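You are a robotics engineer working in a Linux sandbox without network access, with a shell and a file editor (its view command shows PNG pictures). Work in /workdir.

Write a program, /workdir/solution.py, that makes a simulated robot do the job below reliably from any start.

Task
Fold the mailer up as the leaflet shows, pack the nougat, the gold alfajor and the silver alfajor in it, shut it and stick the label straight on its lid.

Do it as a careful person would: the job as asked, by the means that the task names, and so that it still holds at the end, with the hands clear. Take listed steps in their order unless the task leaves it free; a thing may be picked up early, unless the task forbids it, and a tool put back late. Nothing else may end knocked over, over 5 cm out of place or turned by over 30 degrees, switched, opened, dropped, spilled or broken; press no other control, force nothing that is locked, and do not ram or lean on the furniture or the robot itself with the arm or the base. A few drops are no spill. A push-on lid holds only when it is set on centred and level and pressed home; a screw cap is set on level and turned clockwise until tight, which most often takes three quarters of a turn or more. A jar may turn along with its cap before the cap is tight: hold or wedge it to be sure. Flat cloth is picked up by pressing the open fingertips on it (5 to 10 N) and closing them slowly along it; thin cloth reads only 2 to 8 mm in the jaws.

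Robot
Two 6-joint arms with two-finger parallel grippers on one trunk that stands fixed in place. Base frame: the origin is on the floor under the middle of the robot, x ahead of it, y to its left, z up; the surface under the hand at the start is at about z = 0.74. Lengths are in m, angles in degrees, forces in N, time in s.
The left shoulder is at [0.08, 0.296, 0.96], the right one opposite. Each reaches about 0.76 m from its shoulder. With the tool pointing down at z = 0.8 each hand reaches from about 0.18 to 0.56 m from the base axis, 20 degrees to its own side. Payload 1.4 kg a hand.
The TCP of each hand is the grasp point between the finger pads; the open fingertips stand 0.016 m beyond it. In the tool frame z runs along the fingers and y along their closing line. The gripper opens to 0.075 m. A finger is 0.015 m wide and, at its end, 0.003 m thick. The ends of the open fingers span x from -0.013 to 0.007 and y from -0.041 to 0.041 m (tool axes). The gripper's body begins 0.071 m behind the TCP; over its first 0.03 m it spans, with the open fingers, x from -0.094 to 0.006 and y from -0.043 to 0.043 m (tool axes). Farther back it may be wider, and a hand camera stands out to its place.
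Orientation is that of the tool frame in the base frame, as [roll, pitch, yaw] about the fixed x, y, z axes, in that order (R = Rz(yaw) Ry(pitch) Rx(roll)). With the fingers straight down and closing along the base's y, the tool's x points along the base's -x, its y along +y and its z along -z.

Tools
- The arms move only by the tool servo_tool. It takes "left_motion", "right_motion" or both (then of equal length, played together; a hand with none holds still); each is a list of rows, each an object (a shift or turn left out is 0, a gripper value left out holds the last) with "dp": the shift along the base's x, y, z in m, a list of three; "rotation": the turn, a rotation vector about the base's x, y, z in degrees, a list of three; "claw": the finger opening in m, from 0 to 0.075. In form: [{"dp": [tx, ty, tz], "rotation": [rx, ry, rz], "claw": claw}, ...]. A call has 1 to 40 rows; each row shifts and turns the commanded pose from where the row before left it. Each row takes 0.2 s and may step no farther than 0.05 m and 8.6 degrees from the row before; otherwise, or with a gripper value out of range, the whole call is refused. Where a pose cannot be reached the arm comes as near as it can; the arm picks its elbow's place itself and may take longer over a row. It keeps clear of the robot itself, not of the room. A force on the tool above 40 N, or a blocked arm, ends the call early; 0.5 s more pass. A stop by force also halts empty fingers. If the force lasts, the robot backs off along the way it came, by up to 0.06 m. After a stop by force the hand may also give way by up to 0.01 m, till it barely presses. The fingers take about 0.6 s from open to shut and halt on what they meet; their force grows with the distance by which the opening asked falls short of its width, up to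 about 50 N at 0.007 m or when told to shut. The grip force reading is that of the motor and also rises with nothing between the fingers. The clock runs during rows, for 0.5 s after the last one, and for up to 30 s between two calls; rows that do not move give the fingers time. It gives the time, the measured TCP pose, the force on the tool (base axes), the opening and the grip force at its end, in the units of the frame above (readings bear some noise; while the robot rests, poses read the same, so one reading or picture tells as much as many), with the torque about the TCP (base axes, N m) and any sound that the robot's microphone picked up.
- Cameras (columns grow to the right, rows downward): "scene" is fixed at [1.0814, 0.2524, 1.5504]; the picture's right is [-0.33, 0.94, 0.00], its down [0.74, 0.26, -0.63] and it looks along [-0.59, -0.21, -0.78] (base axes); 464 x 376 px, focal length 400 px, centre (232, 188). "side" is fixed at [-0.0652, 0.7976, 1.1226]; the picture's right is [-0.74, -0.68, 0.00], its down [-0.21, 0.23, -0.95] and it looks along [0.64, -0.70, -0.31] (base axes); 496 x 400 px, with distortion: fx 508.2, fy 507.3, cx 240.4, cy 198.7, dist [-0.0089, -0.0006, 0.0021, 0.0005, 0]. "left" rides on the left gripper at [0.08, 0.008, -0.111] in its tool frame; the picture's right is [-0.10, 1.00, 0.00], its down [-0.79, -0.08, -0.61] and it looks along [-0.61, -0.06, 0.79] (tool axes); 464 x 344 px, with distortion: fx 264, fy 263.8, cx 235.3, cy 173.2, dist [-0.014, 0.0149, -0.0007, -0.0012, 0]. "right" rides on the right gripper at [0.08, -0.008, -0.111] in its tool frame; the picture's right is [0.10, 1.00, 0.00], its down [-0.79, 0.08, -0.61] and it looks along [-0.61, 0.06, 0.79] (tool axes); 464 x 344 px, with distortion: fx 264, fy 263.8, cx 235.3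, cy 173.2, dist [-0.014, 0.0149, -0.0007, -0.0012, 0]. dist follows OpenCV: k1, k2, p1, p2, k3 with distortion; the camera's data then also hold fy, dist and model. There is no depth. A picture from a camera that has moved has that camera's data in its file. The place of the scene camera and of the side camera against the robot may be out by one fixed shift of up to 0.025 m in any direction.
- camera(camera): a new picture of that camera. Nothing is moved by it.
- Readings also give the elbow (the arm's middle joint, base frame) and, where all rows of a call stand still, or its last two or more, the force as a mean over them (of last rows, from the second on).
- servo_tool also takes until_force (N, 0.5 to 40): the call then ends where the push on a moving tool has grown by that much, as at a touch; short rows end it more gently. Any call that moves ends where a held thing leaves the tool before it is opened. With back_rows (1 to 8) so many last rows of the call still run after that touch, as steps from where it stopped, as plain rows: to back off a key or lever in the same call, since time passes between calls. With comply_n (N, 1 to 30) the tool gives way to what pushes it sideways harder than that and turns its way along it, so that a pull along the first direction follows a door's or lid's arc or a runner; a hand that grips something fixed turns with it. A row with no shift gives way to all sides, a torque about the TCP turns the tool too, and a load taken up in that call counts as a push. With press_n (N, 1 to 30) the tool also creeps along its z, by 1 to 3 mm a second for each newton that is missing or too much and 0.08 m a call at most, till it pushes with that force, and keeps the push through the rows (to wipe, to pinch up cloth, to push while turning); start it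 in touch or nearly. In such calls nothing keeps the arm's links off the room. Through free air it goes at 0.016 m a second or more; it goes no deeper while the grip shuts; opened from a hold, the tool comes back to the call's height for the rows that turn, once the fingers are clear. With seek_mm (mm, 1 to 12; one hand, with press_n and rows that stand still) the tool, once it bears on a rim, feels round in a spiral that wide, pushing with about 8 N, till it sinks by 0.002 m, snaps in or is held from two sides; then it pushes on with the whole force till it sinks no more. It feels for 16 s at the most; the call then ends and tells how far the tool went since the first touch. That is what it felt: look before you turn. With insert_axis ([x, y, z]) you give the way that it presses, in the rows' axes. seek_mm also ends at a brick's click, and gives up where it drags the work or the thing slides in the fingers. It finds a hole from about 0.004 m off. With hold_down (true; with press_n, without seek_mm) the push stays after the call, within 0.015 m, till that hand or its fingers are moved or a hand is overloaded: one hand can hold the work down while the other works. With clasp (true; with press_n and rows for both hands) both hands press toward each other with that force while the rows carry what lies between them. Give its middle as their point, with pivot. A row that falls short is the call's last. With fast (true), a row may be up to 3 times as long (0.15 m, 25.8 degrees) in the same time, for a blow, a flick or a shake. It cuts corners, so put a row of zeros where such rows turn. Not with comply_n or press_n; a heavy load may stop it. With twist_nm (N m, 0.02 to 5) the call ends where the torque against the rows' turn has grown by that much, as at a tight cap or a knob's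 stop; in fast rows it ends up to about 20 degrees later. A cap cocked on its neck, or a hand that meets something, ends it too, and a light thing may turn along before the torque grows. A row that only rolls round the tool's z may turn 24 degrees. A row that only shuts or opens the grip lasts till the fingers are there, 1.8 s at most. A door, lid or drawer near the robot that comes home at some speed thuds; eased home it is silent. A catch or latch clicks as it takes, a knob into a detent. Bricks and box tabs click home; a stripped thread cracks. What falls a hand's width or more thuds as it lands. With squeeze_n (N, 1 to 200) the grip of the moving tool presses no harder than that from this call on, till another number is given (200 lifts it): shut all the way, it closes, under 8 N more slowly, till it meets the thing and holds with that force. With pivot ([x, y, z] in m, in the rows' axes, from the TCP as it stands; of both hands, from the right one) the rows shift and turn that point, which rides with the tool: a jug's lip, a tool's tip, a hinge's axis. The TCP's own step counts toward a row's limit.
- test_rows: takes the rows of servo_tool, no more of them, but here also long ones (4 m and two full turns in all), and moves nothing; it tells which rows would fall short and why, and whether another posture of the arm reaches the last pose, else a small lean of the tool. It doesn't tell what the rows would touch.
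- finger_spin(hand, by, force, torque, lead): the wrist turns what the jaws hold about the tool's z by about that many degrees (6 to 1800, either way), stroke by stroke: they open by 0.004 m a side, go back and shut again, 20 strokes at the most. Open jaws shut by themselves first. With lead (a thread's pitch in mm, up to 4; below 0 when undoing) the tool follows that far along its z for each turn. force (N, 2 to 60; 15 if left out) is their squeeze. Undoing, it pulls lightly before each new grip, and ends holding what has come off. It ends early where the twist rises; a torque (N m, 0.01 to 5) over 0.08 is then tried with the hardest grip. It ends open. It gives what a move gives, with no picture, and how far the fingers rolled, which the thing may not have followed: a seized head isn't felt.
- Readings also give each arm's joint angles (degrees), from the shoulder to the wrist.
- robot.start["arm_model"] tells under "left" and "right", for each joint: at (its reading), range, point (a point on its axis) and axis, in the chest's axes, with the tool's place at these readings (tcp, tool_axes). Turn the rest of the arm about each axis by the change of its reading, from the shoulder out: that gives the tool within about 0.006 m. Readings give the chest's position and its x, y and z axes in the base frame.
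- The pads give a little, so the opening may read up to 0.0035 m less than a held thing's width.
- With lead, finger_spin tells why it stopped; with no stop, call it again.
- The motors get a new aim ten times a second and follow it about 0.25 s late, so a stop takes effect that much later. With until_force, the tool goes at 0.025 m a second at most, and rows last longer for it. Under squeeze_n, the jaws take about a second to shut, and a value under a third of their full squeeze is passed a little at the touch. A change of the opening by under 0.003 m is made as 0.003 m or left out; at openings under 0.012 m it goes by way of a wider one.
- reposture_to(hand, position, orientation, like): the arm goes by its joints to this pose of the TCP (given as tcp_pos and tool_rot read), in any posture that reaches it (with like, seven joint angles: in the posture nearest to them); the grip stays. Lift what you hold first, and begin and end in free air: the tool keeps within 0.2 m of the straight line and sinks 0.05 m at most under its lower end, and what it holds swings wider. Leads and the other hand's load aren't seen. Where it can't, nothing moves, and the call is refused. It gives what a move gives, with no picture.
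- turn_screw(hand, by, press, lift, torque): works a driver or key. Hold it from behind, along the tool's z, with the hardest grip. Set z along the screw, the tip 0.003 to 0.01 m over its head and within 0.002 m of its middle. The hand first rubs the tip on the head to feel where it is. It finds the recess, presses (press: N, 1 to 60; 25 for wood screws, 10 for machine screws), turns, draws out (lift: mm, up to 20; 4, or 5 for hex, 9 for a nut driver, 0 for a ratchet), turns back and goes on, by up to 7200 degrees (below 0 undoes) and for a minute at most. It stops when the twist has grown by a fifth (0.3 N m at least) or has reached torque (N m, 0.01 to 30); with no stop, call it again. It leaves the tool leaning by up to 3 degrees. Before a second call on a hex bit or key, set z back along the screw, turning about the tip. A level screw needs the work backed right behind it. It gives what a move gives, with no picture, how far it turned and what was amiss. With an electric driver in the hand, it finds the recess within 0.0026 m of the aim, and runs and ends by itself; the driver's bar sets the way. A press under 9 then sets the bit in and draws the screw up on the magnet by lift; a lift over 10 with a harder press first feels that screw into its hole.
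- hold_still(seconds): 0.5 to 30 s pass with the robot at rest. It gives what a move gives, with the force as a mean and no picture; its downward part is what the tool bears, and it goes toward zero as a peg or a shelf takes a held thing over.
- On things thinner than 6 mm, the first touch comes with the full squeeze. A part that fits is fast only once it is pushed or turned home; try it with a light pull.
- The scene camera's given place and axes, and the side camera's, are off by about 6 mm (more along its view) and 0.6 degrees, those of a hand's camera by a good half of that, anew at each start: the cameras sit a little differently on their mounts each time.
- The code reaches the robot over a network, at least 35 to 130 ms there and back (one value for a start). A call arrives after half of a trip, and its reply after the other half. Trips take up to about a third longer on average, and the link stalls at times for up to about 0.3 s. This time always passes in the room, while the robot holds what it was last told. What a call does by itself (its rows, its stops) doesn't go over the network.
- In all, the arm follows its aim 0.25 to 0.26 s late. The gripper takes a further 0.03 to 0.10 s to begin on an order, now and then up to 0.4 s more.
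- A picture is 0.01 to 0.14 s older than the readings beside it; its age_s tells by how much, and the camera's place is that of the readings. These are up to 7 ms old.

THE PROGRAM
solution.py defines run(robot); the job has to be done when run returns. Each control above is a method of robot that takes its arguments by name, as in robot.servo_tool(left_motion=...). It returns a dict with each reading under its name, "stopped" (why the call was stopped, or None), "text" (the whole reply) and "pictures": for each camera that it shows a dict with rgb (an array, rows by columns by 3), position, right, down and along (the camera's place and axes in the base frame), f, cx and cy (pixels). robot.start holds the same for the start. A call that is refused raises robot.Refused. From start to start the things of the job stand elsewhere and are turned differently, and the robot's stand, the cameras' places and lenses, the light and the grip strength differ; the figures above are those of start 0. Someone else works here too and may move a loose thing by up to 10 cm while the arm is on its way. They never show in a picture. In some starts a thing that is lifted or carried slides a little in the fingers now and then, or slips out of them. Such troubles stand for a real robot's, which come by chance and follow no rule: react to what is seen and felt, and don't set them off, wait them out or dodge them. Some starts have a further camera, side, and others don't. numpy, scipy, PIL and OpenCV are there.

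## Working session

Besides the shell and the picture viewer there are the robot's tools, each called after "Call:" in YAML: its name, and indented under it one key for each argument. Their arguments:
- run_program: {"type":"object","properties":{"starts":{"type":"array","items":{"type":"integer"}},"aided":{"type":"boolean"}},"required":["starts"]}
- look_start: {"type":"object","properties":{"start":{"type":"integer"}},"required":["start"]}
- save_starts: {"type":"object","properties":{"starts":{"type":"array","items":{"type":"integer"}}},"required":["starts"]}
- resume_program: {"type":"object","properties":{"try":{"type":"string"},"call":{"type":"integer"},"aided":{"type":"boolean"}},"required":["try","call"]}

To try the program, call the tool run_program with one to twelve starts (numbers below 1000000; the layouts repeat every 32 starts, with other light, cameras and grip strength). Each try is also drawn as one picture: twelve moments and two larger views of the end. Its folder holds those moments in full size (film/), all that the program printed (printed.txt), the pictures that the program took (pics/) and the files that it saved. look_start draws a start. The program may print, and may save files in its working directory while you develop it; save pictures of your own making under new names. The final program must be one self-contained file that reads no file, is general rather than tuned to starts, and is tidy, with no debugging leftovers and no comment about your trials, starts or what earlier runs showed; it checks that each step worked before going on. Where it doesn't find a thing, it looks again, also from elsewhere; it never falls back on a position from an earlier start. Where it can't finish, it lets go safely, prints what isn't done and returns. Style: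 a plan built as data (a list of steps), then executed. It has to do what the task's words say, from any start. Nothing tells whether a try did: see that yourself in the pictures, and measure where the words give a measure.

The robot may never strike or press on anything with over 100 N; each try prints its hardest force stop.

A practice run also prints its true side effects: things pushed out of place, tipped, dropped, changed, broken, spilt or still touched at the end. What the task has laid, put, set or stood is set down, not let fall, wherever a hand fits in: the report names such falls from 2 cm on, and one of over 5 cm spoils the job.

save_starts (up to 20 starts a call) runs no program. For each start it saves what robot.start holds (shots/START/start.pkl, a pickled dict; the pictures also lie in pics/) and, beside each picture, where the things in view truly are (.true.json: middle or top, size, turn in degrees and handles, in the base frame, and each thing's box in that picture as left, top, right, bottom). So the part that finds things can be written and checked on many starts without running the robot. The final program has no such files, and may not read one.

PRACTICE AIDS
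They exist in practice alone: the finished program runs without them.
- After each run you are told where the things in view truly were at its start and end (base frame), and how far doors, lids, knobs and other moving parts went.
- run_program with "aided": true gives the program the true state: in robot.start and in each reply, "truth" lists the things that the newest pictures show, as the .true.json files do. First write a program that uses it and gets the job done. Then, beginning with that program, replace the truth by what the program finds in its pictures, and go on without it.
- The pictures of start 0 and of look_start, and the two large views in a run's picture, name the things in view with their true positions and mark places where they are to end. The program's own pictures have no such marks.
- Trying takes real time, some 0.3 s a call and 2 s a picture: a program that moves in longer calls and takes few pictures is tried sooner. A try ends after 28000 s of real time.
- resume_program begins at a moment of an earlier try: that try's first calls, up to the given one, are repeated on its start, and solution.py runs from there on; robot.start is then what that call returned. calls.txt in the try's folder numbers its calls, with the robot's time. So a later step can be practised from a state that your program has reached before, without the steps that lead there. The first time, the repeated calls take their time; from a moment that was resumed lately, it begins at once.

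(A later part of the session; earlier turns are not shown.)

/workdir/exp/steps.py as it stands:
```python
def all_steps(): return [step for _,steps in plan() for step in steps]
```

```bash
cd /workdir; cat src/g_job.py src/f_plan.py
```

```text
# ---------------------------------------------------------------- the job's state

class Thing:
    """A loose thing that is to be packed, or the label."""

    def __init__(self, name, frame):
        self.name, self.frame, self.halves = name, frame, LOOKS[name].halves
        self.round = self.halves[0] == self.halves[1]

    def fits(self, opening):
        """Whether jaws that are this far open may be holding it."""
        return 0.0001 < opening < 0.0012 if self.name == "label" else abs(opening - 2 * self.halves[1]) < 0.007


def lying(x, y, yaw):
    """The frame of the mailer on the table."""
    return pose(np.stack(np.broadcast_arrays(x, y, TABLE + CARD / 2), -1), rot(EZ, yaw))


class Job:
    """What is known of the mailer and the things round it, and the moves that every step needs."""

    SURE = 0.33

    def __init__(self, rig):
        self.rig, self.mailer, self.label, self.corner, self.surveyed = rig, None, None, None, None
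        self.fixtures = {"trunk": TRUNK}
        self.things, self.packed, self.kept, self.rounds = {}, {}, [], []

    def other(self, hand):
        return self.rig.left if hand is self.rig.right else self.rig.right

    def solids(self, ignored=()):
        """What stands on the table or lies in the box, as boxes by name."""
        solids = {**self.fixtures, **{name: (thing.frame, thing.halves) for name, thing in self.things.items()},
                  **{name: (self.mailer.frame @ thing.frame, thing.halves) for name, thing in self.packed.items()}}
        return {name: solid for name, solid in solids.items() if name not in ignored}

    def inside(self, points):
        """How far points are from the table's near edge and its left end."""
        return np.minimum(points[..., 0] - self.corner[0], self.corner[1] - points[..., 1])

    def park(self):
        """Parks the hands that keep hold of nothing, and returns them."""
        free = [hand for hand in self.rig.hands.values() if hand not in self.kept]
        self.travel({hand: parked(hand) for hand in free if np.linalg.norm(gap(hand.goal, parked(hand).tool)) > 0.01})
        return free

    def views(self):
        return [self.rig.view(name) for name in self.rig.fixed[:1] + list(SIDES)]

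    def seek(self, name, views, near=None):
        """Takes the place of the label or a thing from these views. Tells whether they show it.
        Near a known place a thing may lie on any ground, since shade and glare change the table's colour from close by."""
        look, known = LOOKS[name], {**self.solids((name,)), **solids_of(self.mailer)}
        middle, halves = (TABLE_MIDDLE, (0.33, 0.54)) if near is None else (near, (0.13, 0.13))
        if near is not None and name != "label":
            look = look._replace(ground="any")
        views = [copy.deepcopy(view) for view in views]
        for view in views:
            view.hide_solids(solid for other, solid in known.items() if other not in ("trunk", "leaflet") and not other.startswith(name))
        score, top = spot(views, look, pose((*middle[:2], TABLE + look.top)), halves)
        show_find(self, name, score, top)  #dev
        if near is not None and np.linalg.norm((top[:3, 3] - near)[:2]) > 0.035:
            score -= 0.1
        if score > self.SURE and name == "label":
            self.label, self.fixtures["label"] = top, (top, look.halves + 0.002)
            self.fixtures["label feeder"] = (top @ pose((0.041, 0, -look.top / 2)), vec(0.06, 0.06, look.top / 2))
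        elif score > self.SURE:
            self.things[name] = Thing(name, top @ pose(-EZ * look.top / 2))
        return score > self.SURE

    def find(self, name):
        """Looks for the label or a thing where it last was, and failing that all over the table.
        If that was just done, it is the hand that covers it."""
        last, surveyed, self.surveyed = self.label if name == "label" else self.things[name].frame, self.surveyed, None
        if self.seek(name, self.views(), last[:3, 3]) or surveyed == name:
            return
        if not self.seek(name, survey(self.rig, self.park())):
            raise Unfinished(f"the {name} is not to be seen")
        self.surveyed = name

    def rest(self, thing, place):
        """The frame, in that of the mailer, in which a thing comes to lie when it is let down at a place in the box."""
        under = [other.frame[2, 3] + other.halves[2] for other in self.packed.values()
                 if distances(vec(*place[:2, 3], other.frame[2, 3]), {other: (other.frame, other.halves)})[0] < thing.halves[1] - 0.01]
        return pose((*place[:2, 3], max(under + [CARD / 2]) + thing.halves[2]), rot(EZ, yaw_of(place)))

    def check_grip(self, hand, undisturbed=True):
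        """If a hand has lost what it carried, lifts it clear, looks where the thing has got to and raises Unfinished."""
        if hand.carries and not undisturbed:
            self.rig.wait(2.0)
        if hand.carries is None or hand.carries.fits(hand.opening):
            return
        name, place, hand.carries = hand.carries.name, hand.tool() @ hand.grip, None
        self.rig.move({hand: Stop(hand.goal, 0.02).but(EZ * max(TABLE + 0.13 - hand.goal[2, 3], 0))}, 0.08, squeeze_n=200)
        if name != "label":
            self.retrieve(name, place[:2, 3])
        raise Unfinished(f"the {name} slips from the fingers")

    def retrieve(self, name, place):
        """Finds a thing that fell at a place. If that was over the box and it is not on the table, it lies in the box, at a height that is not counted on."""
        height = LOOKS[name].halves[2]
        self.things[name] = Thing(name, pose((*place, TABLE + height)))
        margin = 0 if self.seek(name, survey(self.rig, self.park())) else 0.06
        u, v, _ = apply(inv(self.mailer.frame), self.things[name].frame[:3, 3])
        if abs(u) < HALF_DEPTH + margin and abs(v) < HALF_WIDTH + margin:
            self.packed[name] = Thing(self.things.pop(name).name, pose((u, v, -height)))

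    def follow(self, motion):
        """Takes the mailer to have slid over the table with a hand."""
        frame = motion @ self.mailer.frame
        self.mailer = Mailer(lying(*frame[:2, 3], yaw_of(frame)), self.mailer.angles)

    def look(self, unsure=None, shift=0.006, turn=2.0, reach=16):
        """Brings the mailer's place and creases up to date; unsure gives creases and the angles that they may have."""
        views = self.views()

        def fitted(mailer, *doubts):
            slack = {name: 2.5 for name in NAMES[1:] if abs(mailer[name]) > 1}
            for name, angles in (unsure or {}).items():
                expected, slack[name] = mailer[name], 8
                mailer = min((mailer.folded({name: angle}) for angle in [expected, *angles]),
                             key=lambda shape: mismatch(views, shape) + 3e-6 * abs(shape[name] - expected))
            return Fit([copy.copy(view) for view in views], mailer, *doubts[:2], slack).run(doubts[2])

        fit = fitted(self.mailer, shift, turn, reach)
        if fit.share() < 0.45:
            trace("  relocating", fit.agreement)  #dev
            fit = max(fit, fitted(relocated(views, self.mailer), 0.012, 4, 24), key=Fit.share)
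        self.mailer = fit.mailer
        report(self, fit)  #dev
        return fit

    def go(self, hand, stop, caution):
        """Takes one hand to a stop through free air. Tells whether it got there."""
        rig, way = self.rig, route(hand, stop, self.other(hand), {**self.solids(), **solids_of(self.mailer)}, caution)
        there = bool(way) and rig.move({hand: way}, 0.25, free=True, probe=True, jaws=hand.carries is None)
        if there and hand.adrift:
            rig.anchor(hand)
            rig.move({hand: stop}, 0.05, jaws=False)
        self.check_grip(hand, there)
        return there

    def travel(self, stops):
        """Takes the hands to these stops through free air, one after the other."""
        waiting = list(stops)
        for caution in (0, 1, 1, 2, 0):
            waiting = [hand for hand in waiting if not self.go(hand, stops[hand], caution)]
            if not waiting:
                return
            aside = self.other(waiting[0])
            if caution and aside not in self.kept and self.go(aside, parked(aside), 0):
                waiting += [aside] if aside in stops and aside not in waiting else []
        raise Unfinished("no free way for the hands")

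    def play(self, script, phases, speed, **options):
        """Runs the moments of these phases."""
        moments = [moment for moment in script if moment.phase in phases.split()]
        if phases in STEPWISE and len(moments) > 1:  #dev
            return all([self.play([moment], phases, speed, **options) for moment in moments])  #dev
        paths = {hand: [] for moment in moments for hand in moment.stops}
        for moment in moments:
            for hand, path in paths.items():
                path.append(moment.stops.get(hand, path[-1] if path else hand.held()))
        done = self.rig.move(paths, speed, **options)
        show_move(self, phases, paths)  #dev
        return done

    def plan(self, action):
        """The best way of doing an action: its tightness, its parameters and its hands."""
        plans = []
        for way in action.ways(self):
            plans.append((*choose(lambda p: judge(action.script(self, p, *way), self.solids(action.ignores), self.kept), action.ranges(self, *way)), way))
            if plans[-1][1] < 0.65:
                break
        show_plan(self, action, plans, *min(plans, key=lambda plan: plan[0]))  #dev
        return min(plans, key=lambda plan: plan[0])[1:]

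    def approach(self, action):
        """Plans an action, takes the hands to its start and looks again, until the plan still holds. Returns its script and its way."""
        for _ in range(4):
            worst, p, way = self.plan(action)
            if worst > 1.4:
                worst, p, way = self.plan(action)
            if worst > 1.4:
                raise Unfinished("the hands cannot get at it")
            starts = action.script(self, p, *way)[0].stops
            idle = [hand for hand in self.rig.hands.values() if hand not in starts and hand not in self.kept]
            self.travel({**{hand: parked(hand) for hand in idle if np.linalg.norm(gap(hand.goal, parked(hand).tool)) > 0.01}, **starts})
            action.look(self)
            script = action.script(self, p, *way)
            if all(np.linalg.norm(gap(hand.goal, stop.tool) * (1, 1, 1, 0.1, 0.1, 0.1)) < 0.028 for hand, stop in script[0].stops.items()):
                return script, way
        raise Unfinished("things do not stay where they were seen")


class Action:
    """A step of the plan. It is performed until it is done, in one of its ways and with parameters chosen from its ranges."""

    tries, ignores = 3, ()

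    def ways(self, job):
        return [()]

    def look(self, job):
        job.look()

    def perform(self, job):
        script, way = job.approach(self)
        self.run(job, script, *way)


def execute(job, step):
    for _ in range(step.tries):
        if step.done(job):
            return
        step.perform(job)
    if not step.done(job):
        raise Unfinished(f"the step {type(step).__name__} did not work")


class Calibrate(Action):
    """Finds the flat blank and uses it as the measure for both arms and all cameras."""

    tries, glanced = 4, False

    def done(self, job):
        return bool(job.rounds) and np.linalg.norm(gap(job.rounds[-1][0], job.mailer.frame)[:3]) < 0.045

    def perform(self, job):
        rig, hands = job.rig, list(job.rig.hands.values())
        if job.mailer is None:
            views, self.glanced = survey(rig, hands) if self.glanced else job.views(), True
            frame = find_blank(views, TABLE + CARD / 2)
            if frame is None:
                return
            job.mailer = Fit(views, Mailer(frame), 0.03, 5).run().mailer
        seen, blank = [], job.mailer
        for hand in hands:
            rig.move({job.other(hand): parked(job.other(hand))}, 0.25, free=True)
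            seen.append(sightings(rig, hand, blank))
        rig.move({hand: parked(hand) for hand in hands}, 0.25, free=True)
        rounds = job.rounds[-1:] + [(blank.frame, seen[0] + seen[1])]
        found, frame, misfit = solve_offsets(rig, rounds) if min(map(len, seen)) >= 3 else (None, None, np.inf)
        if misfit > 3:
            job.mailer, job.rounds = None, []
            return
        for hand, (offset, change) in found.items():
            hand.offset, hand.mount, hand.calibrated = offset, hand.mount @ change, True
        job.mailer, job.rounds, rig.fixed_pose = Mailer(lying(*frame[:2, 3], yaw_of(frame))), rounds, {}
        view = rig.view(rig.fixed[0])
        fit = Fit([view], job.mailer).run()
        trace(view.name, fit.agreement)  #dev
        rig.fixed_pose[view.name] = (view.pose, fit.covariance[-6:, -6:] * 0.3 + np.diag([0.0002] * 6) ** 2)
        tie_truth(job)  #dev


class Survey(Action):
    """Finds the label on its feeder, the things to pack, the leaflet and the table's edges."""

    def done(self, job):
        return job.label is not None and len(job.things) == 3

    def perform(self, job):
        views = survey(job.rig, job.park())
        for name in LOOKS:
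            job.seek(name, views)
        for view in views:
            view.hide_solids(solid for name, solid in job.fixtures.items() if name == "label feeder")
        job.corner, leaflet = find_bounds(views)
        trace("bounds", job.corner, leaflet)  #dev
        job.fixtures["leaflet"] = (pose((*leaflet, TABLE), rot(EY, 27)) @ pose((0.05, -0.21, 0.15)), vec(0.05, 0.21, 0.15))


# ---------------------------------------------------------------- keeping clear

def gripper_balls():
    """Balls that fill the shut gripper: centres in the tool frame, radii, and the side of the finger (or 0)."""
    balls = []
    heights, backs, fronts, thicknesses = np.array(FINGER_SECTIONS)[::-1].T
    for z in (0.0145, 0.009, 0.002, -0.007, -0.018, -0.031, -0.046, -0.066):
        back, front, radius = (np.interp(z, heights, part) for part in (backs, fronts, thicknesses / 2))
        for x in np.linspace(back + radius, front - radius, 2 if z > -0.01 else 3 if z > -0.05 else 4):
            balls += [(x, s * radius, z, radius, s) for s in (1, -1)]
    balls += [(x, y, -0.085, 0.016, 0) for x in (-0.083, -0.045, -0.007) for y in (-0.029, 0, 0.029)]
    balls += [(-0.044, 0, -0.12, 0.035, 0), (-0.044, 0, -0.166, 0.04, 0), (0.015, 0, -0.128, 0.016, 0), (0.055, 0, -0.128, 0.016, 0)]
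    balls += [(0.095, y, -0.119, 0.022, 0) for y in (-0.008, 0.008)]
    balls = np.array(balls)
    return balls[:, :3], balls[:, 3], balls[:, 4]


BALL_CENTRE, BALL_RADIUS, BALL_SIDE = gripper_balls()
ARM_BALLS = np.array([(0, 0, 0, 1), (0, 0, 1, 0), (0, 0.25, 0.75, 0), (0, 0.5, 0.5, 0), (0, 0.75, 0.25, 0), (0, 1, 0, 0)])
RADII = np.r_[BALL_RADIUS, 0.04, 0.045, 0.04, 0.04, 0.045, 0.055]
ON_FINGER = np.r_[BALL_SIDE != 0, np.zeros(len(ARM_BALLS), bool)]
ON_TIP = ON_FINGER & (np.resize(BALL_CENTRE[:, 2], len(RADII)) > -0.035)
ROOM = np.r_[np.clip(0.2 * (np.linalg.norm(BALL_CENTRE - EZ * TIP, axis=1) - 0.007), 0, 0.016), [0.02] * len(ARM_BALLS)]
COARSE = (RADII > 0.009) | (np.arange(len(RADII)) % 6 < 2)
TRUNK = (pose((0, 0, 0.9)), vec(0.06, 0.06, 0.5))
PEDESTAL = (pose((0, 0, 0.5)), vec(0.146, 0.45, 0.35))


def panel_boxes():
    """Boxes that fill the panels of the flat blank: name, panel number, pose and half sizes."""
    boxes = []
    for i, name in enumerate(NAMES):
        low, high = OUTLINES[i].min(0), OUTLINES[i].max(0)
        if name.endswith("wing"):
            side = np.sign(low[1])
            low[0], high[0] = 0.168, 0.218
            boxes.append((name + " root", i, pose((0.1645, side * 0.1, 0), rot(EZ, side * 50)), vec(0.03, 0.02, CARD / 2)))
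        boxes.append((name, i, pose((low + high) / 2), (high - low + EZ * CARD) / 2))
    return boxes


PANEL_BOXES = panel_boxes()


def solids_of(mailer):
    """The panels that stand off the table, as boxes by name: pose and half sizes."""
    poses = mailer.poses()
    return {name: (poses[i] @ place, halves) for name, i, place, halves in PANEL_BOXES
            if poses[i, 2, 2] < 0.999 or poses[i, 2, 3] > TABLE + 0.01}


def posed_balls(hand, tools, claw):
    """Centres of an arm's balls for an array of poses, and how far its joints go into their last degrees."""
    q, bones = hand.chain.postures(tools)
    centres = (BALL_CENTRE + np.outer(BALL_SIDE, EY) * np.asarray(claw)[..., None, None] / 2) @ np.swapaxes(tools[..., :3, :3], -1, -2) + tools[..., None, :3, 3]
    low, high = hand.limits(0.15)
    return np.concatenate([centres, ARM_BALLS @ bones], -2), np.maximum(np.maximum(low - q, q - high), 0) / 0.13


def distances(points, solids):
    """How far each point is outside each of these boxes."""
    frames, halves = (np.array(part) for part in zip(*solids.values()))
    axes = frames[:, :3, :3].transpose(1, 2, 0).reshape(3, -1).astype(np.float32)
    origins = np.einsum("bji,bj->ib", frames[:, :3, :3], frames[:, :3, 3]).astype(np.float32)
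    beyond = np.abs((points.astype(np.float32) @ axes).reshape(*points.shape[:-1], 3, -1) - origins) - halves.T.astype(np.float32)
    return np.sqrt((np.maximum(beyond, 0) ** 2).sum(-2)) + np.minimum(beyond.max(-2), 0)


def crowding(centres, solids, touch, extra=0.0, radii=RADII):
    """For each ball, how much of the room it should have is taken: 0 for none, 1 where it runs into something."""
    room = ROOM + extra
    taken = (room - (centres[..., 2] - radii - TABLE)) / (room + 0.008) * ~(ON_FINGER & ("table" in touch))
    allowed = ON_FINGER[:, None] & np.array([name in touch for name in solids])
    wanted = np.where(allowed, 0, np.asarray(room)[..., None] + 0.004)
    share = (wanted - distances(centres, solids) + radii[:, None]) / (wanted + np.where(allowed, 0.006, 0.001))
    return np.maximum(np.maximum(taken, (share * ~(ON_TIP[:, None] & ("all" in touch))).max(-1)), 0)


def widened(centres, tools, claw):
    """The balls with the jaws wide open, as the robot takes them when it keeps clear of itself."""
    sides = np.r_[BALL_SIDE, np.zeros(len(ARM_BALLS))][:, None]
    return centres + sides * (tools[..., :3, 1] * (0.0375 - np.asarray(claw)[..., None] / 2))[..., None, :]


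def cramping(wide):
    """The same against the robot's pedestal."""
    beyond = np.abs(wide[..., :len(BALL_SIDE), :] - PEDESTAL[0][:3, 3]) - PEDESTAL[1]
    distance = np.linalg.norm(np.maximum(beyond, 0), axis=-1) + np.minimum(beyond.max(-1), 0) - BALL_RADIUS
    return np.maximum((0.04 - distance + np.where(BALL_SIDE == 0, 0.008, 0.02)) / 0.025, 0).max(-1, keepdims=True)


def jostling(one, other, extra=0.0):
    """The same between the two arms."""
    one, other = one[..., COARSE, :], other[..., COARSE, :]
    squared = (one ** 2).sum(-1)[..., None] + (other ** 2).sum(-1)[..., None, :] - 2 * one @ np.swapaxes(other, -1, -2)
    distance = np.sqrt(np.maximum(squared, 0)) - RADII[COARSE] - RADII[COARSE, None]
    return np.maximum((0.03 + extra - distance.min(-1)) / (0.03 + extra), 0)


class Moment:
    """A moment of a planned action: its phase, the mailer's shape, and the stops of the hands that move."""

    def __init__(self, phase, mailer, stops):
        self.phase, self.mailer, self.stops = phase, mailer, stops


def judge(script, solids, still):
    """The cost of a list of moments, and its worst tightness: beyond 1 it cannot be run. Still are hands that stay put."""
    cost, worst, placed = 0, 0, {}
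    wide = {hand: posed_balls(hand, hand.tool(), 0.075)[0] for hand in still}
    for moment in script:
        around, parts = {**solids, **solids_of(moment.mailer)}, []
        for hand, stop in moment.stops.items():
            centres, strain = posed_balls(hand, stop.tool, stop.claw)
            placed[hand] = (centres, stop.touch)
            wide[hand] = widened(centres, stop.tool, stop.claw)
            parts += [np.minimum(strain, 0.6 + 0.4 * strain), cramping(wide[hand])]
        parts += [crowding(centres, around, touch) for centres, touch in placed.values()]
        if len(wide) == 2:
            parts.append(jostling(*wide.values()))
        for part in parts:
            cost = cost + part.max(-1) ** 2 + 0.1 * (part ** 2).sum(-1)
            worst = np.maximum(worst, part.max(-1))
        if judge.verbose and max(p.max() for p in parts) > judge.verbose:  #dev
            trace("  key", moment.phase, [h.name for h in moment.stops], [(round(float(p.max()), 2), int(p.argmax())) for p in parts], culprits(placed, around))  #dev
    return cost, worst


judge.verbose = False  #dev
RANDOM = np.random.default_rng(1)


def choose(rate, ranges, rounds=6, count=160):
    """The parameters within their ranges that rate best. A range is (low, high) or (low, liked, high)."""
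    low, high = (np.array([r[k] for r in ranges.values()], float) for k in (0, -1))
    liked = np.array([r[1] if len(r) == 3 else np.nan for r in ranges.values()])
    trial = RANDOM.uniform(low, high, (2 * count, len(low)))
    for _ in range(rounds):
        cost, worst = rate(dict(zip(ranges, trial.T)))
        cost = cost + np.nansum(((trial - liked) / (high - low + 1e-9)) ** 2, 1)
        order = np.argsort(cost)[:count // 8]
        elite, best = trial[order], (float(cost[order[0]]), float(worst[order[0]]), dict(zip(ranges, trial[order[0]])))
        parents = elite[RANDOM.integers(len(elite), size=(3, count))]
        fresh = (parents[0] + elite[0]) / 2 + 0.6 * (parents[1] - parents[2]) + RANDOM.normal(0, 0.025, parents[0].shape) * (high - low)
        trial = np.vstack([elite[:4], np.clip(fresh, low, high)])
    return best


def route(hand, stop, other, solids, caution=0):
    """Stops that take a hand to this one by its joints, round everything; None if there is no such way.
    Caution widens the berth that it gives the other arm."""
    begin, end = hand.joints(), hand.solve(stop.tool)[0]
    claw = max(hand.opening, stop.claw or 0)
    still = posed_balls(other, other.tool(), 0.075)[0]
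    radii = RADII + (hand.carries.halves[0] if hand.carries else 0) * (np.arange(len(RADII)) < 4)
    shares = np.linspace(0, 1, 25)
    blend = np.array([np.interp(shares, (0, 0.33, 0.67, 1), row) for row in np.eye(4)]).T
    extra = 0.015 * np.minimum(np.minimum(shares, 1 - shares) * 5, 1)[:, None]

    def corners(p):
        bulge = np.stack(list(p.values()), -1).reshape(-1, 2, 6)
        return np.linspace(begin, end, 4) + np.pad(bulge, ((0, 0), (1, 1), (0, 0)))

    def tightness(q):
        tools = hand.chain.tools(q)
        centres, strain = posed_balls(hand, tools, claw)
        wide = widened(centres, tools, claw)
        taken = np.maximum(crowding(centres, solids, (), extra, radii).max(-1), jostling(wide, still, (2.5 + 2 * caution) * extra).max(-1))
        return np.maximum(taken, np.maximum(strain.max(-1), cramping(wide)[..., 0]) * 0.8)

    def rate(p):
        q = corners(p)
        taken = tightness(blend @ q)
        taken = taken - np.maximum(np.maximum(direct[0] * (1 - shares * 8), direct[-1] * (shares * 8 - 7)) - 0.3, 0)
        return (np.maximum(taken, 0) ** 3).sum(1) + 0.15 * np.linalg.norm(np.diff(q, axis=1), axis=2).sum(1), taken[:, 1:-1].max(1)

    direct = tightness(begin + (end - begin) * shares[:, None])
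    if direct.max() < 0.25:
        return [stop]
    for span in (0.3, 0.7):
        _, worst, p = choose(rate, {k: (-span, 0, span) for k in range(12)}, 6, 48)
        if worst < 0.8:
            first, second = hand.chain.tools(corners(p)[0, 1:3])
            return [Stop(first), stop.but(tool=second), stop]
    trace("no route", hand.name, worst, direct.round(1))  #dev
    return None
```

```bash
cd /workdir; sed -n 590,640p runs/081_start1020/calls.txt; cat /tmp/picat.py; cat seq.py; cat /tmp/replay.py; python3 /tmp/picat.py 081_start1020 600 605 610 615 621 626 634 644 649 656 660 666
```

```text
590 1035.1 s servo_tool
591 1035.2 s camera
592 1035.3 s camera
593 1035.4 s camera
594 1038.0 s test_rows
595 1043.2 s servo_tool
596 1043.9 s test_rows
597 1049.3 s servo_tool
598 1049.4 s camera
599 1049.5 s camera
600 1049.6 s camera
601 1052.1 s servo_tool
602 1053.1 s servo_tool
603 1054.1 s servo_tool
604 1055.3 s hold_still
605 1058.5 s servo_tool
606 1060.2 s hold_still
607 1068.8 s servo_tool
608 1070.1 s servo_tool
609 1084.7 s hold_still
610 1090.4 s servo_tool
611 1105.0 s hold_still
612 1108.4 s servo_tool
613 1110.4 s servo_tool
614 1110.5 s camera
615 1110.6 s camera
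616 1110.8 s camera
617 1113.1 s test_rows
618 1116.9 s servo_tool
619 1117.6 s test_rows
620 1121.0 s servo_tool
621 1121.1 s camera
622 1121.2 s camera
623 1121.3 s camera
624 1123.7 s servo_tool
625 1126.8 s servo_tool
626 1126.8 s camera
627 1127.0 s camera
628 1127.1 s camera
629 1129.2 s servo_tool
630 1130.0 s reposture_to
631 1130.8 s reposture_to
632 1145.4 s hold_still
633 1152.5 s servo_tool
634 1152.6 s camera
635 1152.7 s camera
636 1152.8 s camera
637 1153.2 s camera
638 1153.3 s camera
639 1153.5 s camera
640 1153.8 s test_rows
import sys,glob,os,re
run=sys.argv[1]
calls=[int(l.split()[0]) for l in open(f'/workdir/runs/{run}/calls.txt') if l.strip().endswith('camera')]
pics=sorted(int(os.path.basename(p).split('_')[0]) for p in glob.glob(f'/workdir/runs/{run}/pics/*.png'))
pics=[p for p in pics if p>0]
out=[]
for c in map(int,sys.argv[2:]):
    k=max(i for i,x in enumerate(calls) if x<=c)
    out+=pics[k-2:k+1]
print(','.join(map(str,out)))
import sys,cv2,glob,numpy as np,os
run=sys.argv[1]; fs=sorted(glob.glob(f'/workdir/runs/{run}/pics/*.png'))
if ':' in sys.argv[2]:
    a,b=[int(x) if x else None for x in sys.argv[2].split(':')]; fs=[f for f in fs if len(sys.argv)<4 or any(k in f.split('/')[-1] for k in sys.argv[3].split(','))][a:b]
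else: fs=[f for n in sys.argv[2].split(',') for f in fs if os.path.basename(f).startswith('%03d_'%int(n))]
ims=[]
for f in fs:
    im=cv2.resize(cv2.imread(f),(464,344)); cv2.putText(im,os.path.basename(f),(3,14),0,0.5,(0,255,255)); ims.append(im)
while len(ims)%3: ims.append(ims[0]*0)
cv2.imwrite('/workdir/v/a.png',np.vstack([np.hstack(ims[i:i+3]) for i in range(0,len(ims),3)]))
exec(open('/workdir/dev.py').read()); exec(open('/workdir/exp/steps.py').read())
from PIL import Image
def picture(run,n):
    import glob
    f=glob.glob(f'/workdir/runs/{run}/pics/%03d_*.png'%n)[0]
    d=json.load(open(f[:-4]+'.json')); d['rgb']=np.array(Image.open(f).convert('RGB')); return f.split('_')[-1][:-4],d
def views_at(job,run,ns,opening=None):
    pics=[picture(run,n) for n in ns]; rig=job.rig
    for name,d in pics:
        if name in rig.hands:
            h=rig.hands[name]; reading=View(d).given@inv(h.nominal_mount)
            h.motor=h.chain.inverse(reading,h.chain.postures(reading)[0])[0]; h.lean=h.lean*0
            if opening and name in opening: h.opening=opening[name]
    return [rig.view(name,d) for name,d in pics]
def state(run,k):
    d=load_state(f'/workdir/runs/{run}/state_{k}.pkl'); job=d['obj']
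    class R: n=0; truth=d['truth']; fresh=d['truth']
    job.rig.robot=R(); return job
631,632,633,631,632,633,631,632,633,633,648,649,649,650,655,656,657,660,661,662,668,672,673,678,679,680,683,684,685,690,691,692,694,695,696,700
```

```bash
cd /workdir; ls runs/081_start1020/pics/*.png | xargs -n1 basename | tail -75 | tr '\n' ' '; cat runs/081_start1020/pics/634_*.json 2>/dev/null | head -30; python3 seq.py 081_start1020 631,632,633,648,649,650,655,656,657,660,661,662
```

```text
595_scene.png 596_left.png 597_right.png 602_scene.png 603_left.png 604_right.png 607_scene.png 608_left.png 609_right.png 618_scene.png 619_left.png 620_right.png 624_scene.png 625_left.png 626_right.png 631_scene.png 632_left.png 633_right.png 648_scene.png 649_left.png 650_right.png 655_scene.png 656_left.png 657_right.png 660_scene.png 661_left.png 662_right.png 668_scene.png 669_left.png 670_right.png 671_scene.png 672_left.png 673_right.png 678_scene.png 679_left.png 680_right.png 683_scene.png 684_left.png 685_right.png 690_scene.png 691_left.png 692_right.png 694_scene.png 695_left.png 696_right.png 700_scene.png 701_left.png 702_right.png 705_scene.png 706_left.png 707_right.png 710_scene.png 711_left.png 712_right.png 719_scene.png 720_left.png 721_right.png 723_scene.png 724_left.png 725_right.png 729_scene.png 730_left.png 731_right.png 736_scene.png 737_left.png 738_right.png 741_scene.png 742_left.png 743_right.png 750_scene.png 751_left.png 752_right.png 754_scene.png 755_left.png 756_right.png 
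```

View /workdir/v/a.png

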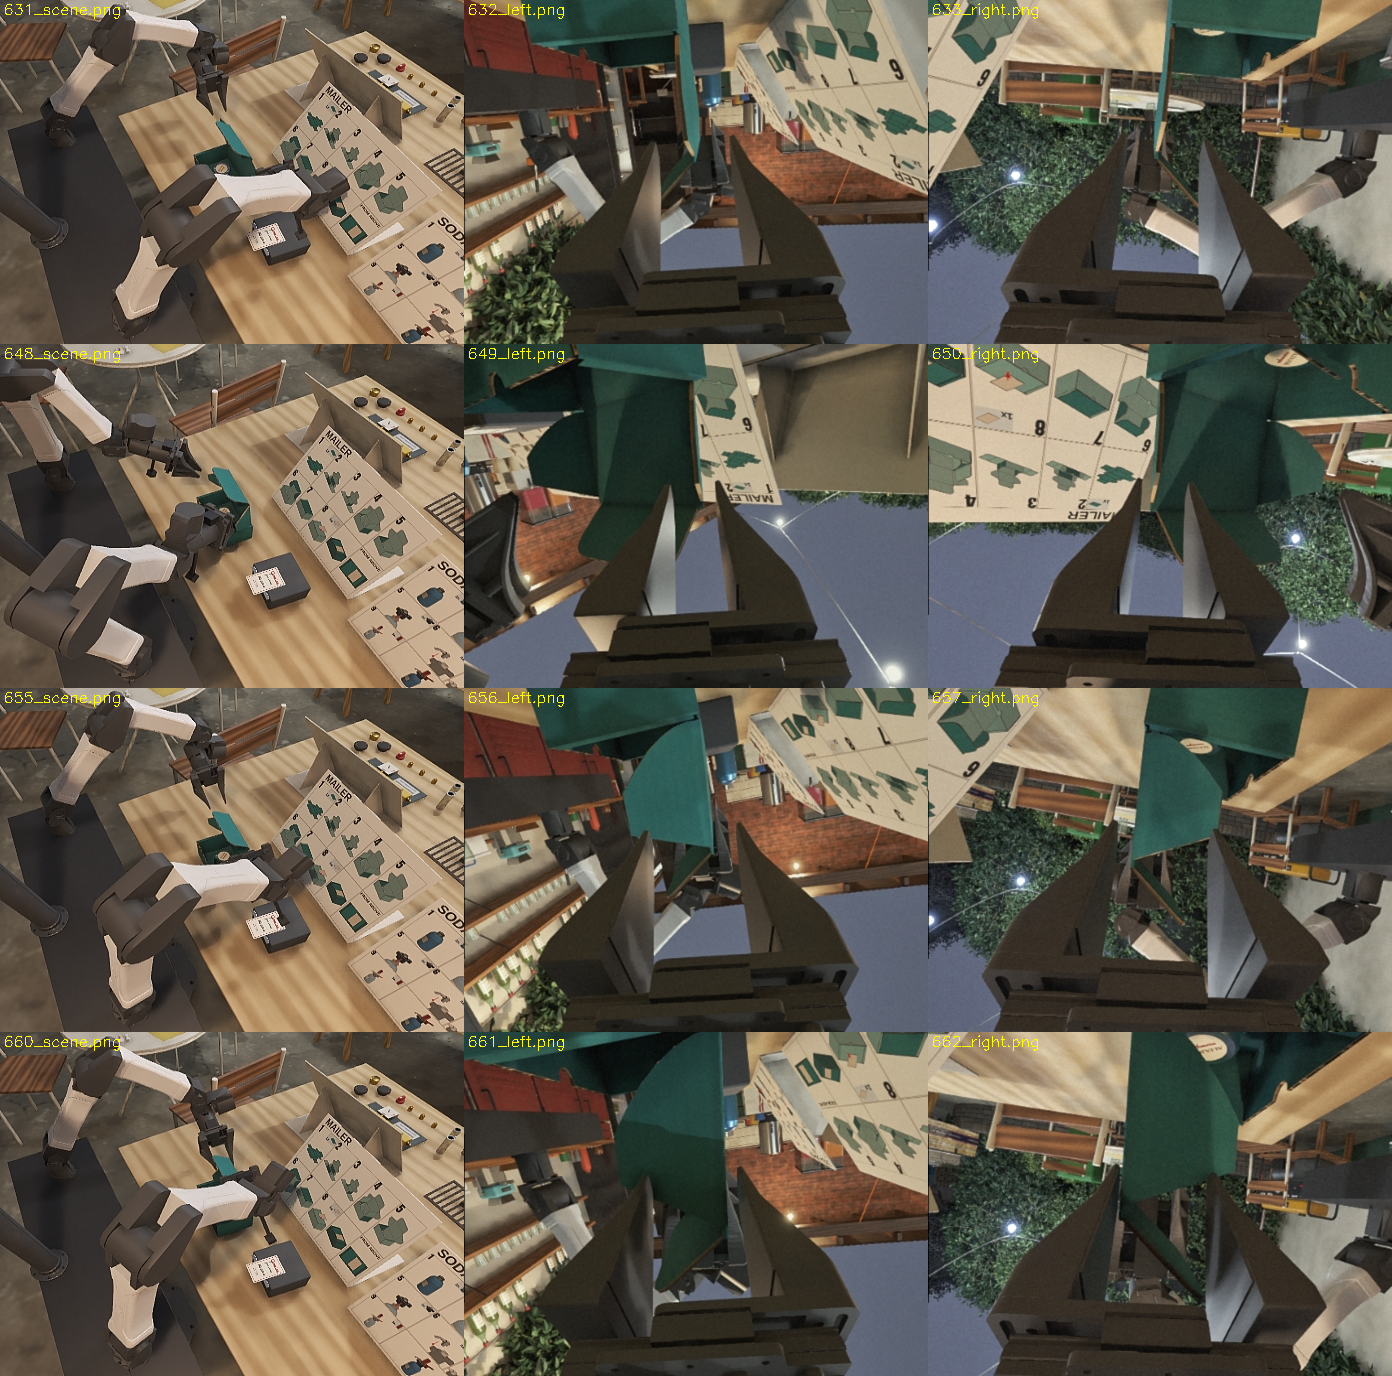

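```bash
cd /workdir; python3 seq.py 081_start1020 668,669,670,678,679,680,683,684,685,690,691,692; cat src/d_robot.py
```

```text
# ---------------------------------------------------------------- the robot

TIP = 0.016
FRICTION = np.radians([0.41, 0.32, 0.48, 1.0, 0.92, 0.93])
FRICTION_PER_LOAD = np.radians([0, 0.14, 0.13, 0.14, 0, 0])
SCATTER = np.radians([0.12, 0.2, 0.3, 0.3, 0.15, 0.15])
BACKLASH = np.radians([0.13, 0.10, 0.06, 0.17, 0.12, 0.14])
STIFFNESS = vec(80, 80, 80, 10, 10, 10)
ROW_TIME = 0.2


class Unfinished(Exception):
    """A step could not be done."""


class Stop:
    """A point of a hand's path: its pose, its jaw opening, the force that it exerts at a spot of the tool,
    and what its fingers may touch. The pose may be an array of candidates."""

    def __init__(self, tool, claw=None, force=(0, 0, 0), touch=(), spot=(0, 0, TIP)):
        self.tool, self.claw, self.force, self.touch, self.spot = tool, claw, np.asarray(force, float), touch, spot

    def load(self):
        return np.r_[self.force, self.spot]

    def but(self, shift=(0, 0, 0), **changes):
        other = copy.copy(self)
        other.__dict__.update(changes)
        other.tool = pose(other.tool[..., :3, 3] + shift, other.tool[..., :3, :3])
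        return other

    def carried(self, motion):
        return self.but(tool=motion @ self.tool)

    def back(self, distance):
        """Drawn back along the fingers, without force."""
        return self.but(self.tool[..., :3, 2] * -np.asarray(distance)[..., None], force=np.zeros(3))


class Hand:
    """One arm: what its motors read, where it was told to be, and where its tool truly is."""

    def __init__(self, name, start):
        self.name, self.side = name, SIDES[name]
        self.chain = Chain(start["arm_model"][name], np.array(start["chest position"]))
        self.offset = np.zeros(6)
        self.lean = np.zeros(6)
        self.habit = np.tile([1.0, 0.0], (6, 1))
        self.habit_doubt = np.tile(np.diag([0.15, math.radians(0.25)]) ** 2, (6, 1, 1))
        self.calibrated, self.adrift, self.carries, self.grip = False, False, None, None
        self.read(start)
        self.aim = self.reading.copy()
        self.goal = self.tool()
        self.claw, self.load, self.touch = self.opening, np.zeros(6), ()
        self.mount = self.nominal_mount = inv(self.reading) @ View(start["pictures"][name]).given

    def read(self, reply):
        name = self.name
        turn = Rotation.from_euler("xyz", reply[name + "_tool_rot"], degrees=True).as_matrix()
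        self.reading = pose(reply[name + "_tcp_pos"], turn)
        self.motor = self.chain.inverse(self.reading, np.radians(reply[name + "_joint angles"])[Chain.JOINTS], rounds=3)[0]
        self.opening, self.squeeze = float(reply[name + "_grip_width"]), float(reply[name + "_grip_force"])
        self.wrench = np.r_[reply[name + "_contact_force"], reply[name + "_torque"]]  #dev

    def joints(self):
        return self.motor + self.offset - BACKLASH * self.lean

    def tool(self):
        return self.chain.forward(self.joints())

    def limits(self, spare=0.0):
        low = self.chain.low + self.offset + 0.035
        low[2] = max(low[2], math.radians(21))
        return low + spare, self.chain.high + self.offset - 0.035 - spare

    def solve(self, target, seed=None, spare=0.0):
        """True joint angles for a pose, and by how much it is missed; spare keeps them off their limits."""
        limits = self.limits(spare)
        return self.chain.inverse(target, np.clip(self.chain.postures(target)[0], *limits) if seed is None else seed, limits)

    def band(self, q):
        return FRICTION + FRICTION_PER_LOAD * np.abs(self.chain.load(q))

    def lead(self, q, lean):
        """How far a command has to be ahead of the motors to keep them going that way."""
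        return self.habit[:, 0] * self.band(q) * lean + self.habit[:, 1]

    def asked(self):
        return self.chain.inverse(self.aim, self.motor)[0]

    def learn(self, moved):
        """Adapts the friction's size and bias to how far the joints trail after a move through free air."""
        miss = self.asked() - self.motor - self.lead(self.motor, self.lean)
        for j, band in enumerate(self.band(self.motor)):
            if moved[j] and abs(miss[j]) < 0.02:
                slope = vec(band * self.lean[j], 1)
                spread = self.habit_doubt[j] @ slope
                gain = spread / (slope @ spread + SCATTER[j] ** 2)
                self.habit[j] += gain * miss[j]
                self.habit_doubt[j] -= 0.9 * np.outer(gain, spread)

    def held(self):
        """The stop at which the hand was last told to stay."""
        return Stop(self.goal, self.claw, self.load[:3], self.touch, self.load[3:])

    def command(self, q, lean, load):
        """The pose to ask for, so that the joints rest at q when they come from the side of lean and exert the load."""
        jac, tool = self.chain.jacobian(q)
        torques = jac.T @ np.r_[load[:3], np.cross(tool[:3, :3] @ load[3:], load[:3])]
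        wanted = q - self.offset + BACKLASH * lean + self.lead(q, lean) + torques / STIFFNESS
        return self.chain.forward(np.clip(wanted, self.chain.low + 0.006, self.chain.high - 0.006))

    def push(self):
        """The force that the tool exerts, as far as the joints' lag shows it while they move."""
        torque = STIFFNESS * (self.asked() - self.motor - self.lead(self.motor, self.lean))
        weight = 1 / (STIFFNESS * SCATTER)
        return np.linalg.lstsq(self.chain.jacobian(self.motor)[0][:3].T * weight[:, None], torque * weight, rcond=None)[0]


def between(a, b, share):
    return nudge(a, gap(a, b) * share)


def row_of(step):
    return {"dp": step[:3].tolist(), "rotation": np.degrees(step[3:]).tolist()}


class Rig:
    """Moves the hands along paths of true tool poses and takes pictures whose poses are corrected."""

    def __init__(self, robot):
        self.robot = robot
        self.hands = {name: Hand(name, robot.start) for name in SIDES}
        self.left, self.right = self.hands["left"], self.hands["right"]
        self.fixed = [name for name in ("scene", "side") if name in robot.start["pictures"]]
        self.fixed_pose = {}
        self.card_green = {}
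        self.clicks = 0
        self.reply = robot.start  #dev

    def take(self, reply):
        self.reply = reply  #dev
        self.clicks += sum(line.count("click") for line in reply["text"].split("\n") if line.startswith("heard"))
        for hand in self.hands.values():
            hand.read(reply)
        return reply

    def play(self, commands, claws=None, **options):
        """Sends commanded poses, one a row, as many for each hand. Tells whether all rows ran."""
        rows = {hand: [] for hand in commands}
        last = {hand: hand.aim for hand in commands}
        for k in range(len(next(iter(commands.values())))):
            steps = {hand: gap(last[hand], poses[k]) for hand, poses in commands.items()}
            parts = int(max(max(np.linalg.norm(d[:3]) / 0.048, np.linalg.norm(d[3:]) / 0.145) for d in steps.values())) + 1
            for hand, d in steps.items():
                for _ in range(parts):
                    row = row_of(d / parts)
                    if claws and hand in claws:
                        hand.claw = row["claw"] = float(np.clip(claws[hand][k], 0, 0.075))
                    rows[hand].append(row)
                last[hand] = commands[hand][k]
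        count = len(next(iter(rows.values())))
        for first in range(0, count, 40):
            motions = {hand.name + "_motion": part[first:first + 40] for hand, part in rows.items()}
            reply = self.take(self.robot.servo_tool(**motions, **options))
            if reply["stopped"] or "out of reach" in reply["text"]:
                trace("cut short", reply["stopped"], [line for line in reply["text"].split("\n") if "reach" in line])  #dev
                self.recover(commands)
                return False
        for hand in commands:
            hand.aim = last[hand]
        return True

    def allows(self, hand, commands):
        """Whether the robot finds that these commanded poses keep clear of itself."""
        poses = [hand.aim] + commands[::-(len(commands) // 40 + 1)][::-1]
        reply = self.robot.test_rows(**{hand.name + "_motion": [row_of(gap(*pair)) for pair in zip(poses, poses[1:])]})
        return "would meet" not in reply["text"]

    def anchor(self, hand):
        """Commands the pose where the hand is, so that its aim is known again."""
        hand.aim, hand.goal, hand.load = hand.reading.copy(), hand.tool(), np.zeros(6)
        turn = Rotation.from_matrix(hand.aim[:3, :3]).as_euler("xyz", degrees=True)
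        try:
            self.take(self.robot.reposture_to(hand=hand.name, position=hand.aim[:3, 3].tolist(), orientation=turn.tolist()))
            hand.adrift = False
        except self.robot.Refused:
            trace("anchor refused")  #dev
            hand.adrift = True

    def recover(self, moved):
        """A call that ends early resets the aims of both hands. A hand that was only bearing down takes up its load again."""
        for hand in self.hands.values():
            held = hand.held()
            self.anchor(hand)
            if hand not in moved and held.force.any():
                self.move({hand: held}, 0.05, jaws=False)

    def follow(self, tracks, rest=1, jaws=True, probe=False, **options):
        """Runs tracks of rows (true joint angles, opening, load), leading each joint by its friction; with probe, only if the robot allows."""
        commands, claws = {}, {}
        for hand, track in tracks.items():
            track = track + track[-1:] * rest
            lean, before, commands[hand] = hand.lean.copy(), hand.joints(), []
            for q, _, load in track:
                moving = np.abs(q - before) > 0.002
                lean = np.where(moving, np.sign(q - before), lean)
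                before = np.where(moving, q, before)
                commands[hand].append(hand.command(q, lean, load))
            if probe and not self.allows(hand, commands[hand]):
                return False
            claws[hand] = [claw for _, claw, _ in track]
            hand.lean, hand.goal, hand.load = lean, hand.chain.forward(track[-1][0]), track[-1][2]
        return self.play(commands, claws if jaws else None, **options)

    def move(self, paths, speed=0.12, free=False, **options):
        """Takes each hand through its stops: on straight lines, or by its joints where free."""
        paths = {hand: path if isinstance(path, list) else [path] for hand, path in paths.items()}
        legs = max(len(path) for path in paths.values())
        tracks = {hand: [] for hand in paths}
        at = {}
        for hand in paths:
            begin = hand.held() if hand.load[:3].any() else Stop(hand.tool(), hand.claw)
            at[hand] = (begin, hand.solve(begin.tool, hand.joints())[0])
        for leg in range(legs):
            ends, count = {}, 1
            for hand, path in paths.items():
                (begin, q), end = at[hand], path[min(leg, len(path) - 1)]
                q_end = hand.solve(end.tool, None if free else q)[0]
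                miss = np.linalg.norm(gap(hand.chain.forward(q_end), end.tool) * (1, 1, 1, 0.1, 0.1, 0.1))  #dev
                if miss > 0.002:  #dev
                    trace("miss", hand.name, round(miss, 4), np.degrees(q_end).round())  #dev
                ends[hand] = (end.but(claw=begin.claw if end.claw is None else end.claw), q_end)
                way = gap(begin.tool, end.tool)
                way = max(np.linalg.norm(way[:3]), 0.2 * np.linalg.norm(way[3:]), 0.2 * np.abs(q_end - q).max())
                count = max(count, math.ceil(way / (speed * ROW_TIME)), math.ceil(np.linalg.norm(end.force - begin.force) / 4))
            shares = np.arange(1, count + 1) / count
            if leg == legs - 1 and speed > 0.05:
                shares = np.r_[shares[:-1], 1 - 0.45 / count, 1 - 0.12 / count, 1]
            for hand in paths:
                (begin, q), (end, q_end) = at[hand], ends[hand]
                for share in shares:
                    q = at[hand][1] + (q_end - at[hand][1]) * share if free else hand.solve(between(begin.tool, end.tool, share), q)[0]
                    claw = begin.claw + (end.claw - begin.claw) * (np.clip(2.5 * share - 1, 0, 1) if free else share)
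                    tracks[hand].append((q, claw, begin.load() + (end.load() - begin.load()) * share))
                at[hand] = (end, q)
        for hand, path in paths.items():
            hand.touch = path[-1].touch
        done = self.follow(tracks, **options)
        if done and free:
            for hand, track in tracks.items():
                hand.learn(np.abs(track[-1][0] - track[-6:][0][0]) > 0.03)
        return done

    def insist(self, paths, speed, **options):
        """A move that is taken up again if it was cut short."""
        return self.move(paths, speed, **options) or self.move(paths, speed, **options)

    def grip(self, hand, opening, **options):
        """Moves the jaws alone."""
        self.play({hand: [hand.aim] * 3}, {hand: [opening] * 3}, **options)

    def wait(self, seconds):
        if self.take(self.robot.hold_still(seconds=seconds))["stopped"]:
            self.recover(())

    def settle(self, hands, within=0.001, tries=3):
        """Corrects what friction has left between the hands and their goals."""
        for _ in range(tries):
            off = [h for h in hands if np.linalg.norm(gap(h.tool(), h.goal)[:3]) > within]
            if not off:
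                return
            commands = {}
            for hand in off:
                error = hand.solve(hand.goal, hand.joints())[0] - hand.joints()
                wrong = np.abs(error) > 0.0015
                turning = wrong & (error * hand.lean <= 0)
                hand.lean = np.where(turning, np.sign(error), hand.lean)
                lead, needed = hand.asked() - hand.motor, hand.lead(hand.motor, hand.lean)
                lead = np.where(turning, needed + 2 * BACKLASH * hand.lean, np.where(wrong, (lead + needed) / 2, lead))
                wanted = np.clip(hand.motor + lead + error * wrong, hand.chain.low + 0.006, hand.chain.high - 0.006)
                commands[hand] = [hand.chain.forward(wanted)] * 2
            self.play(commands)

    def view(self, name, picture=None):
        """A picture from a camera, with its best known pose and the robot marked as hiding what it covers."""
        view = View(picture or self.robot.camera(camera=name)["pictures"][name])
        own = self.hands.get(name)
        if own:
            view.motor, view.lean = own.motor.copy(), own.lean.copy()
            points, axes, tool = own.chain.frames(own.joints())
            camera = tool @ own.mount
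            jac = np.vstack([np.cross(axes, camera[:3, 3] - points).T, axes.T])
            doubt = np.radians([0.12, 0.12, 0.15, 0.2, 0.2, 0.25] if own.calibrated else [1.5, 1.5, 1.5, 2, 2, 4])
            floor = [0.0005] * 3 + [0.001] * 3 if own.calibrated else [0.004] * 3 + [0.005] * 3
            view.expect(camera, jac @ np.diag(doubt ** 2) @ jac.T + np.diag(floor) ** 2)
        elif name in self.fixed_pose:
            view.expect(*self.fixed_pose[name])
        for hand in self.hands.values():
            points, _, tool = hand.chain.frames(hand.joints())
            exact = hand.calibrated and (own or name in self.fixed_pose)
            margin = 0.003 if exact and hand is own else 0.006 if exact or hand is own else 0.015
            for piece in gripper_pieces(hand.opening)[:-3 if hand is own else None]:
                view.hide(apply(tool, piece), margin)
            if hand is not own:
                for a, b in ((1, 2), (2, 3), (3, 5), (4, 5)):
                    view.hide(np.array([points[a], points[b], points[b] + 1e-3]), 0.045)
        if name not in self.card_green and card_colour(view) is not None:
            self.card_green[name] = card_colour(view)
        view.judge_by(self.card_green.get(name, CARD_GREEN))
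        view.name = name
        return view
```

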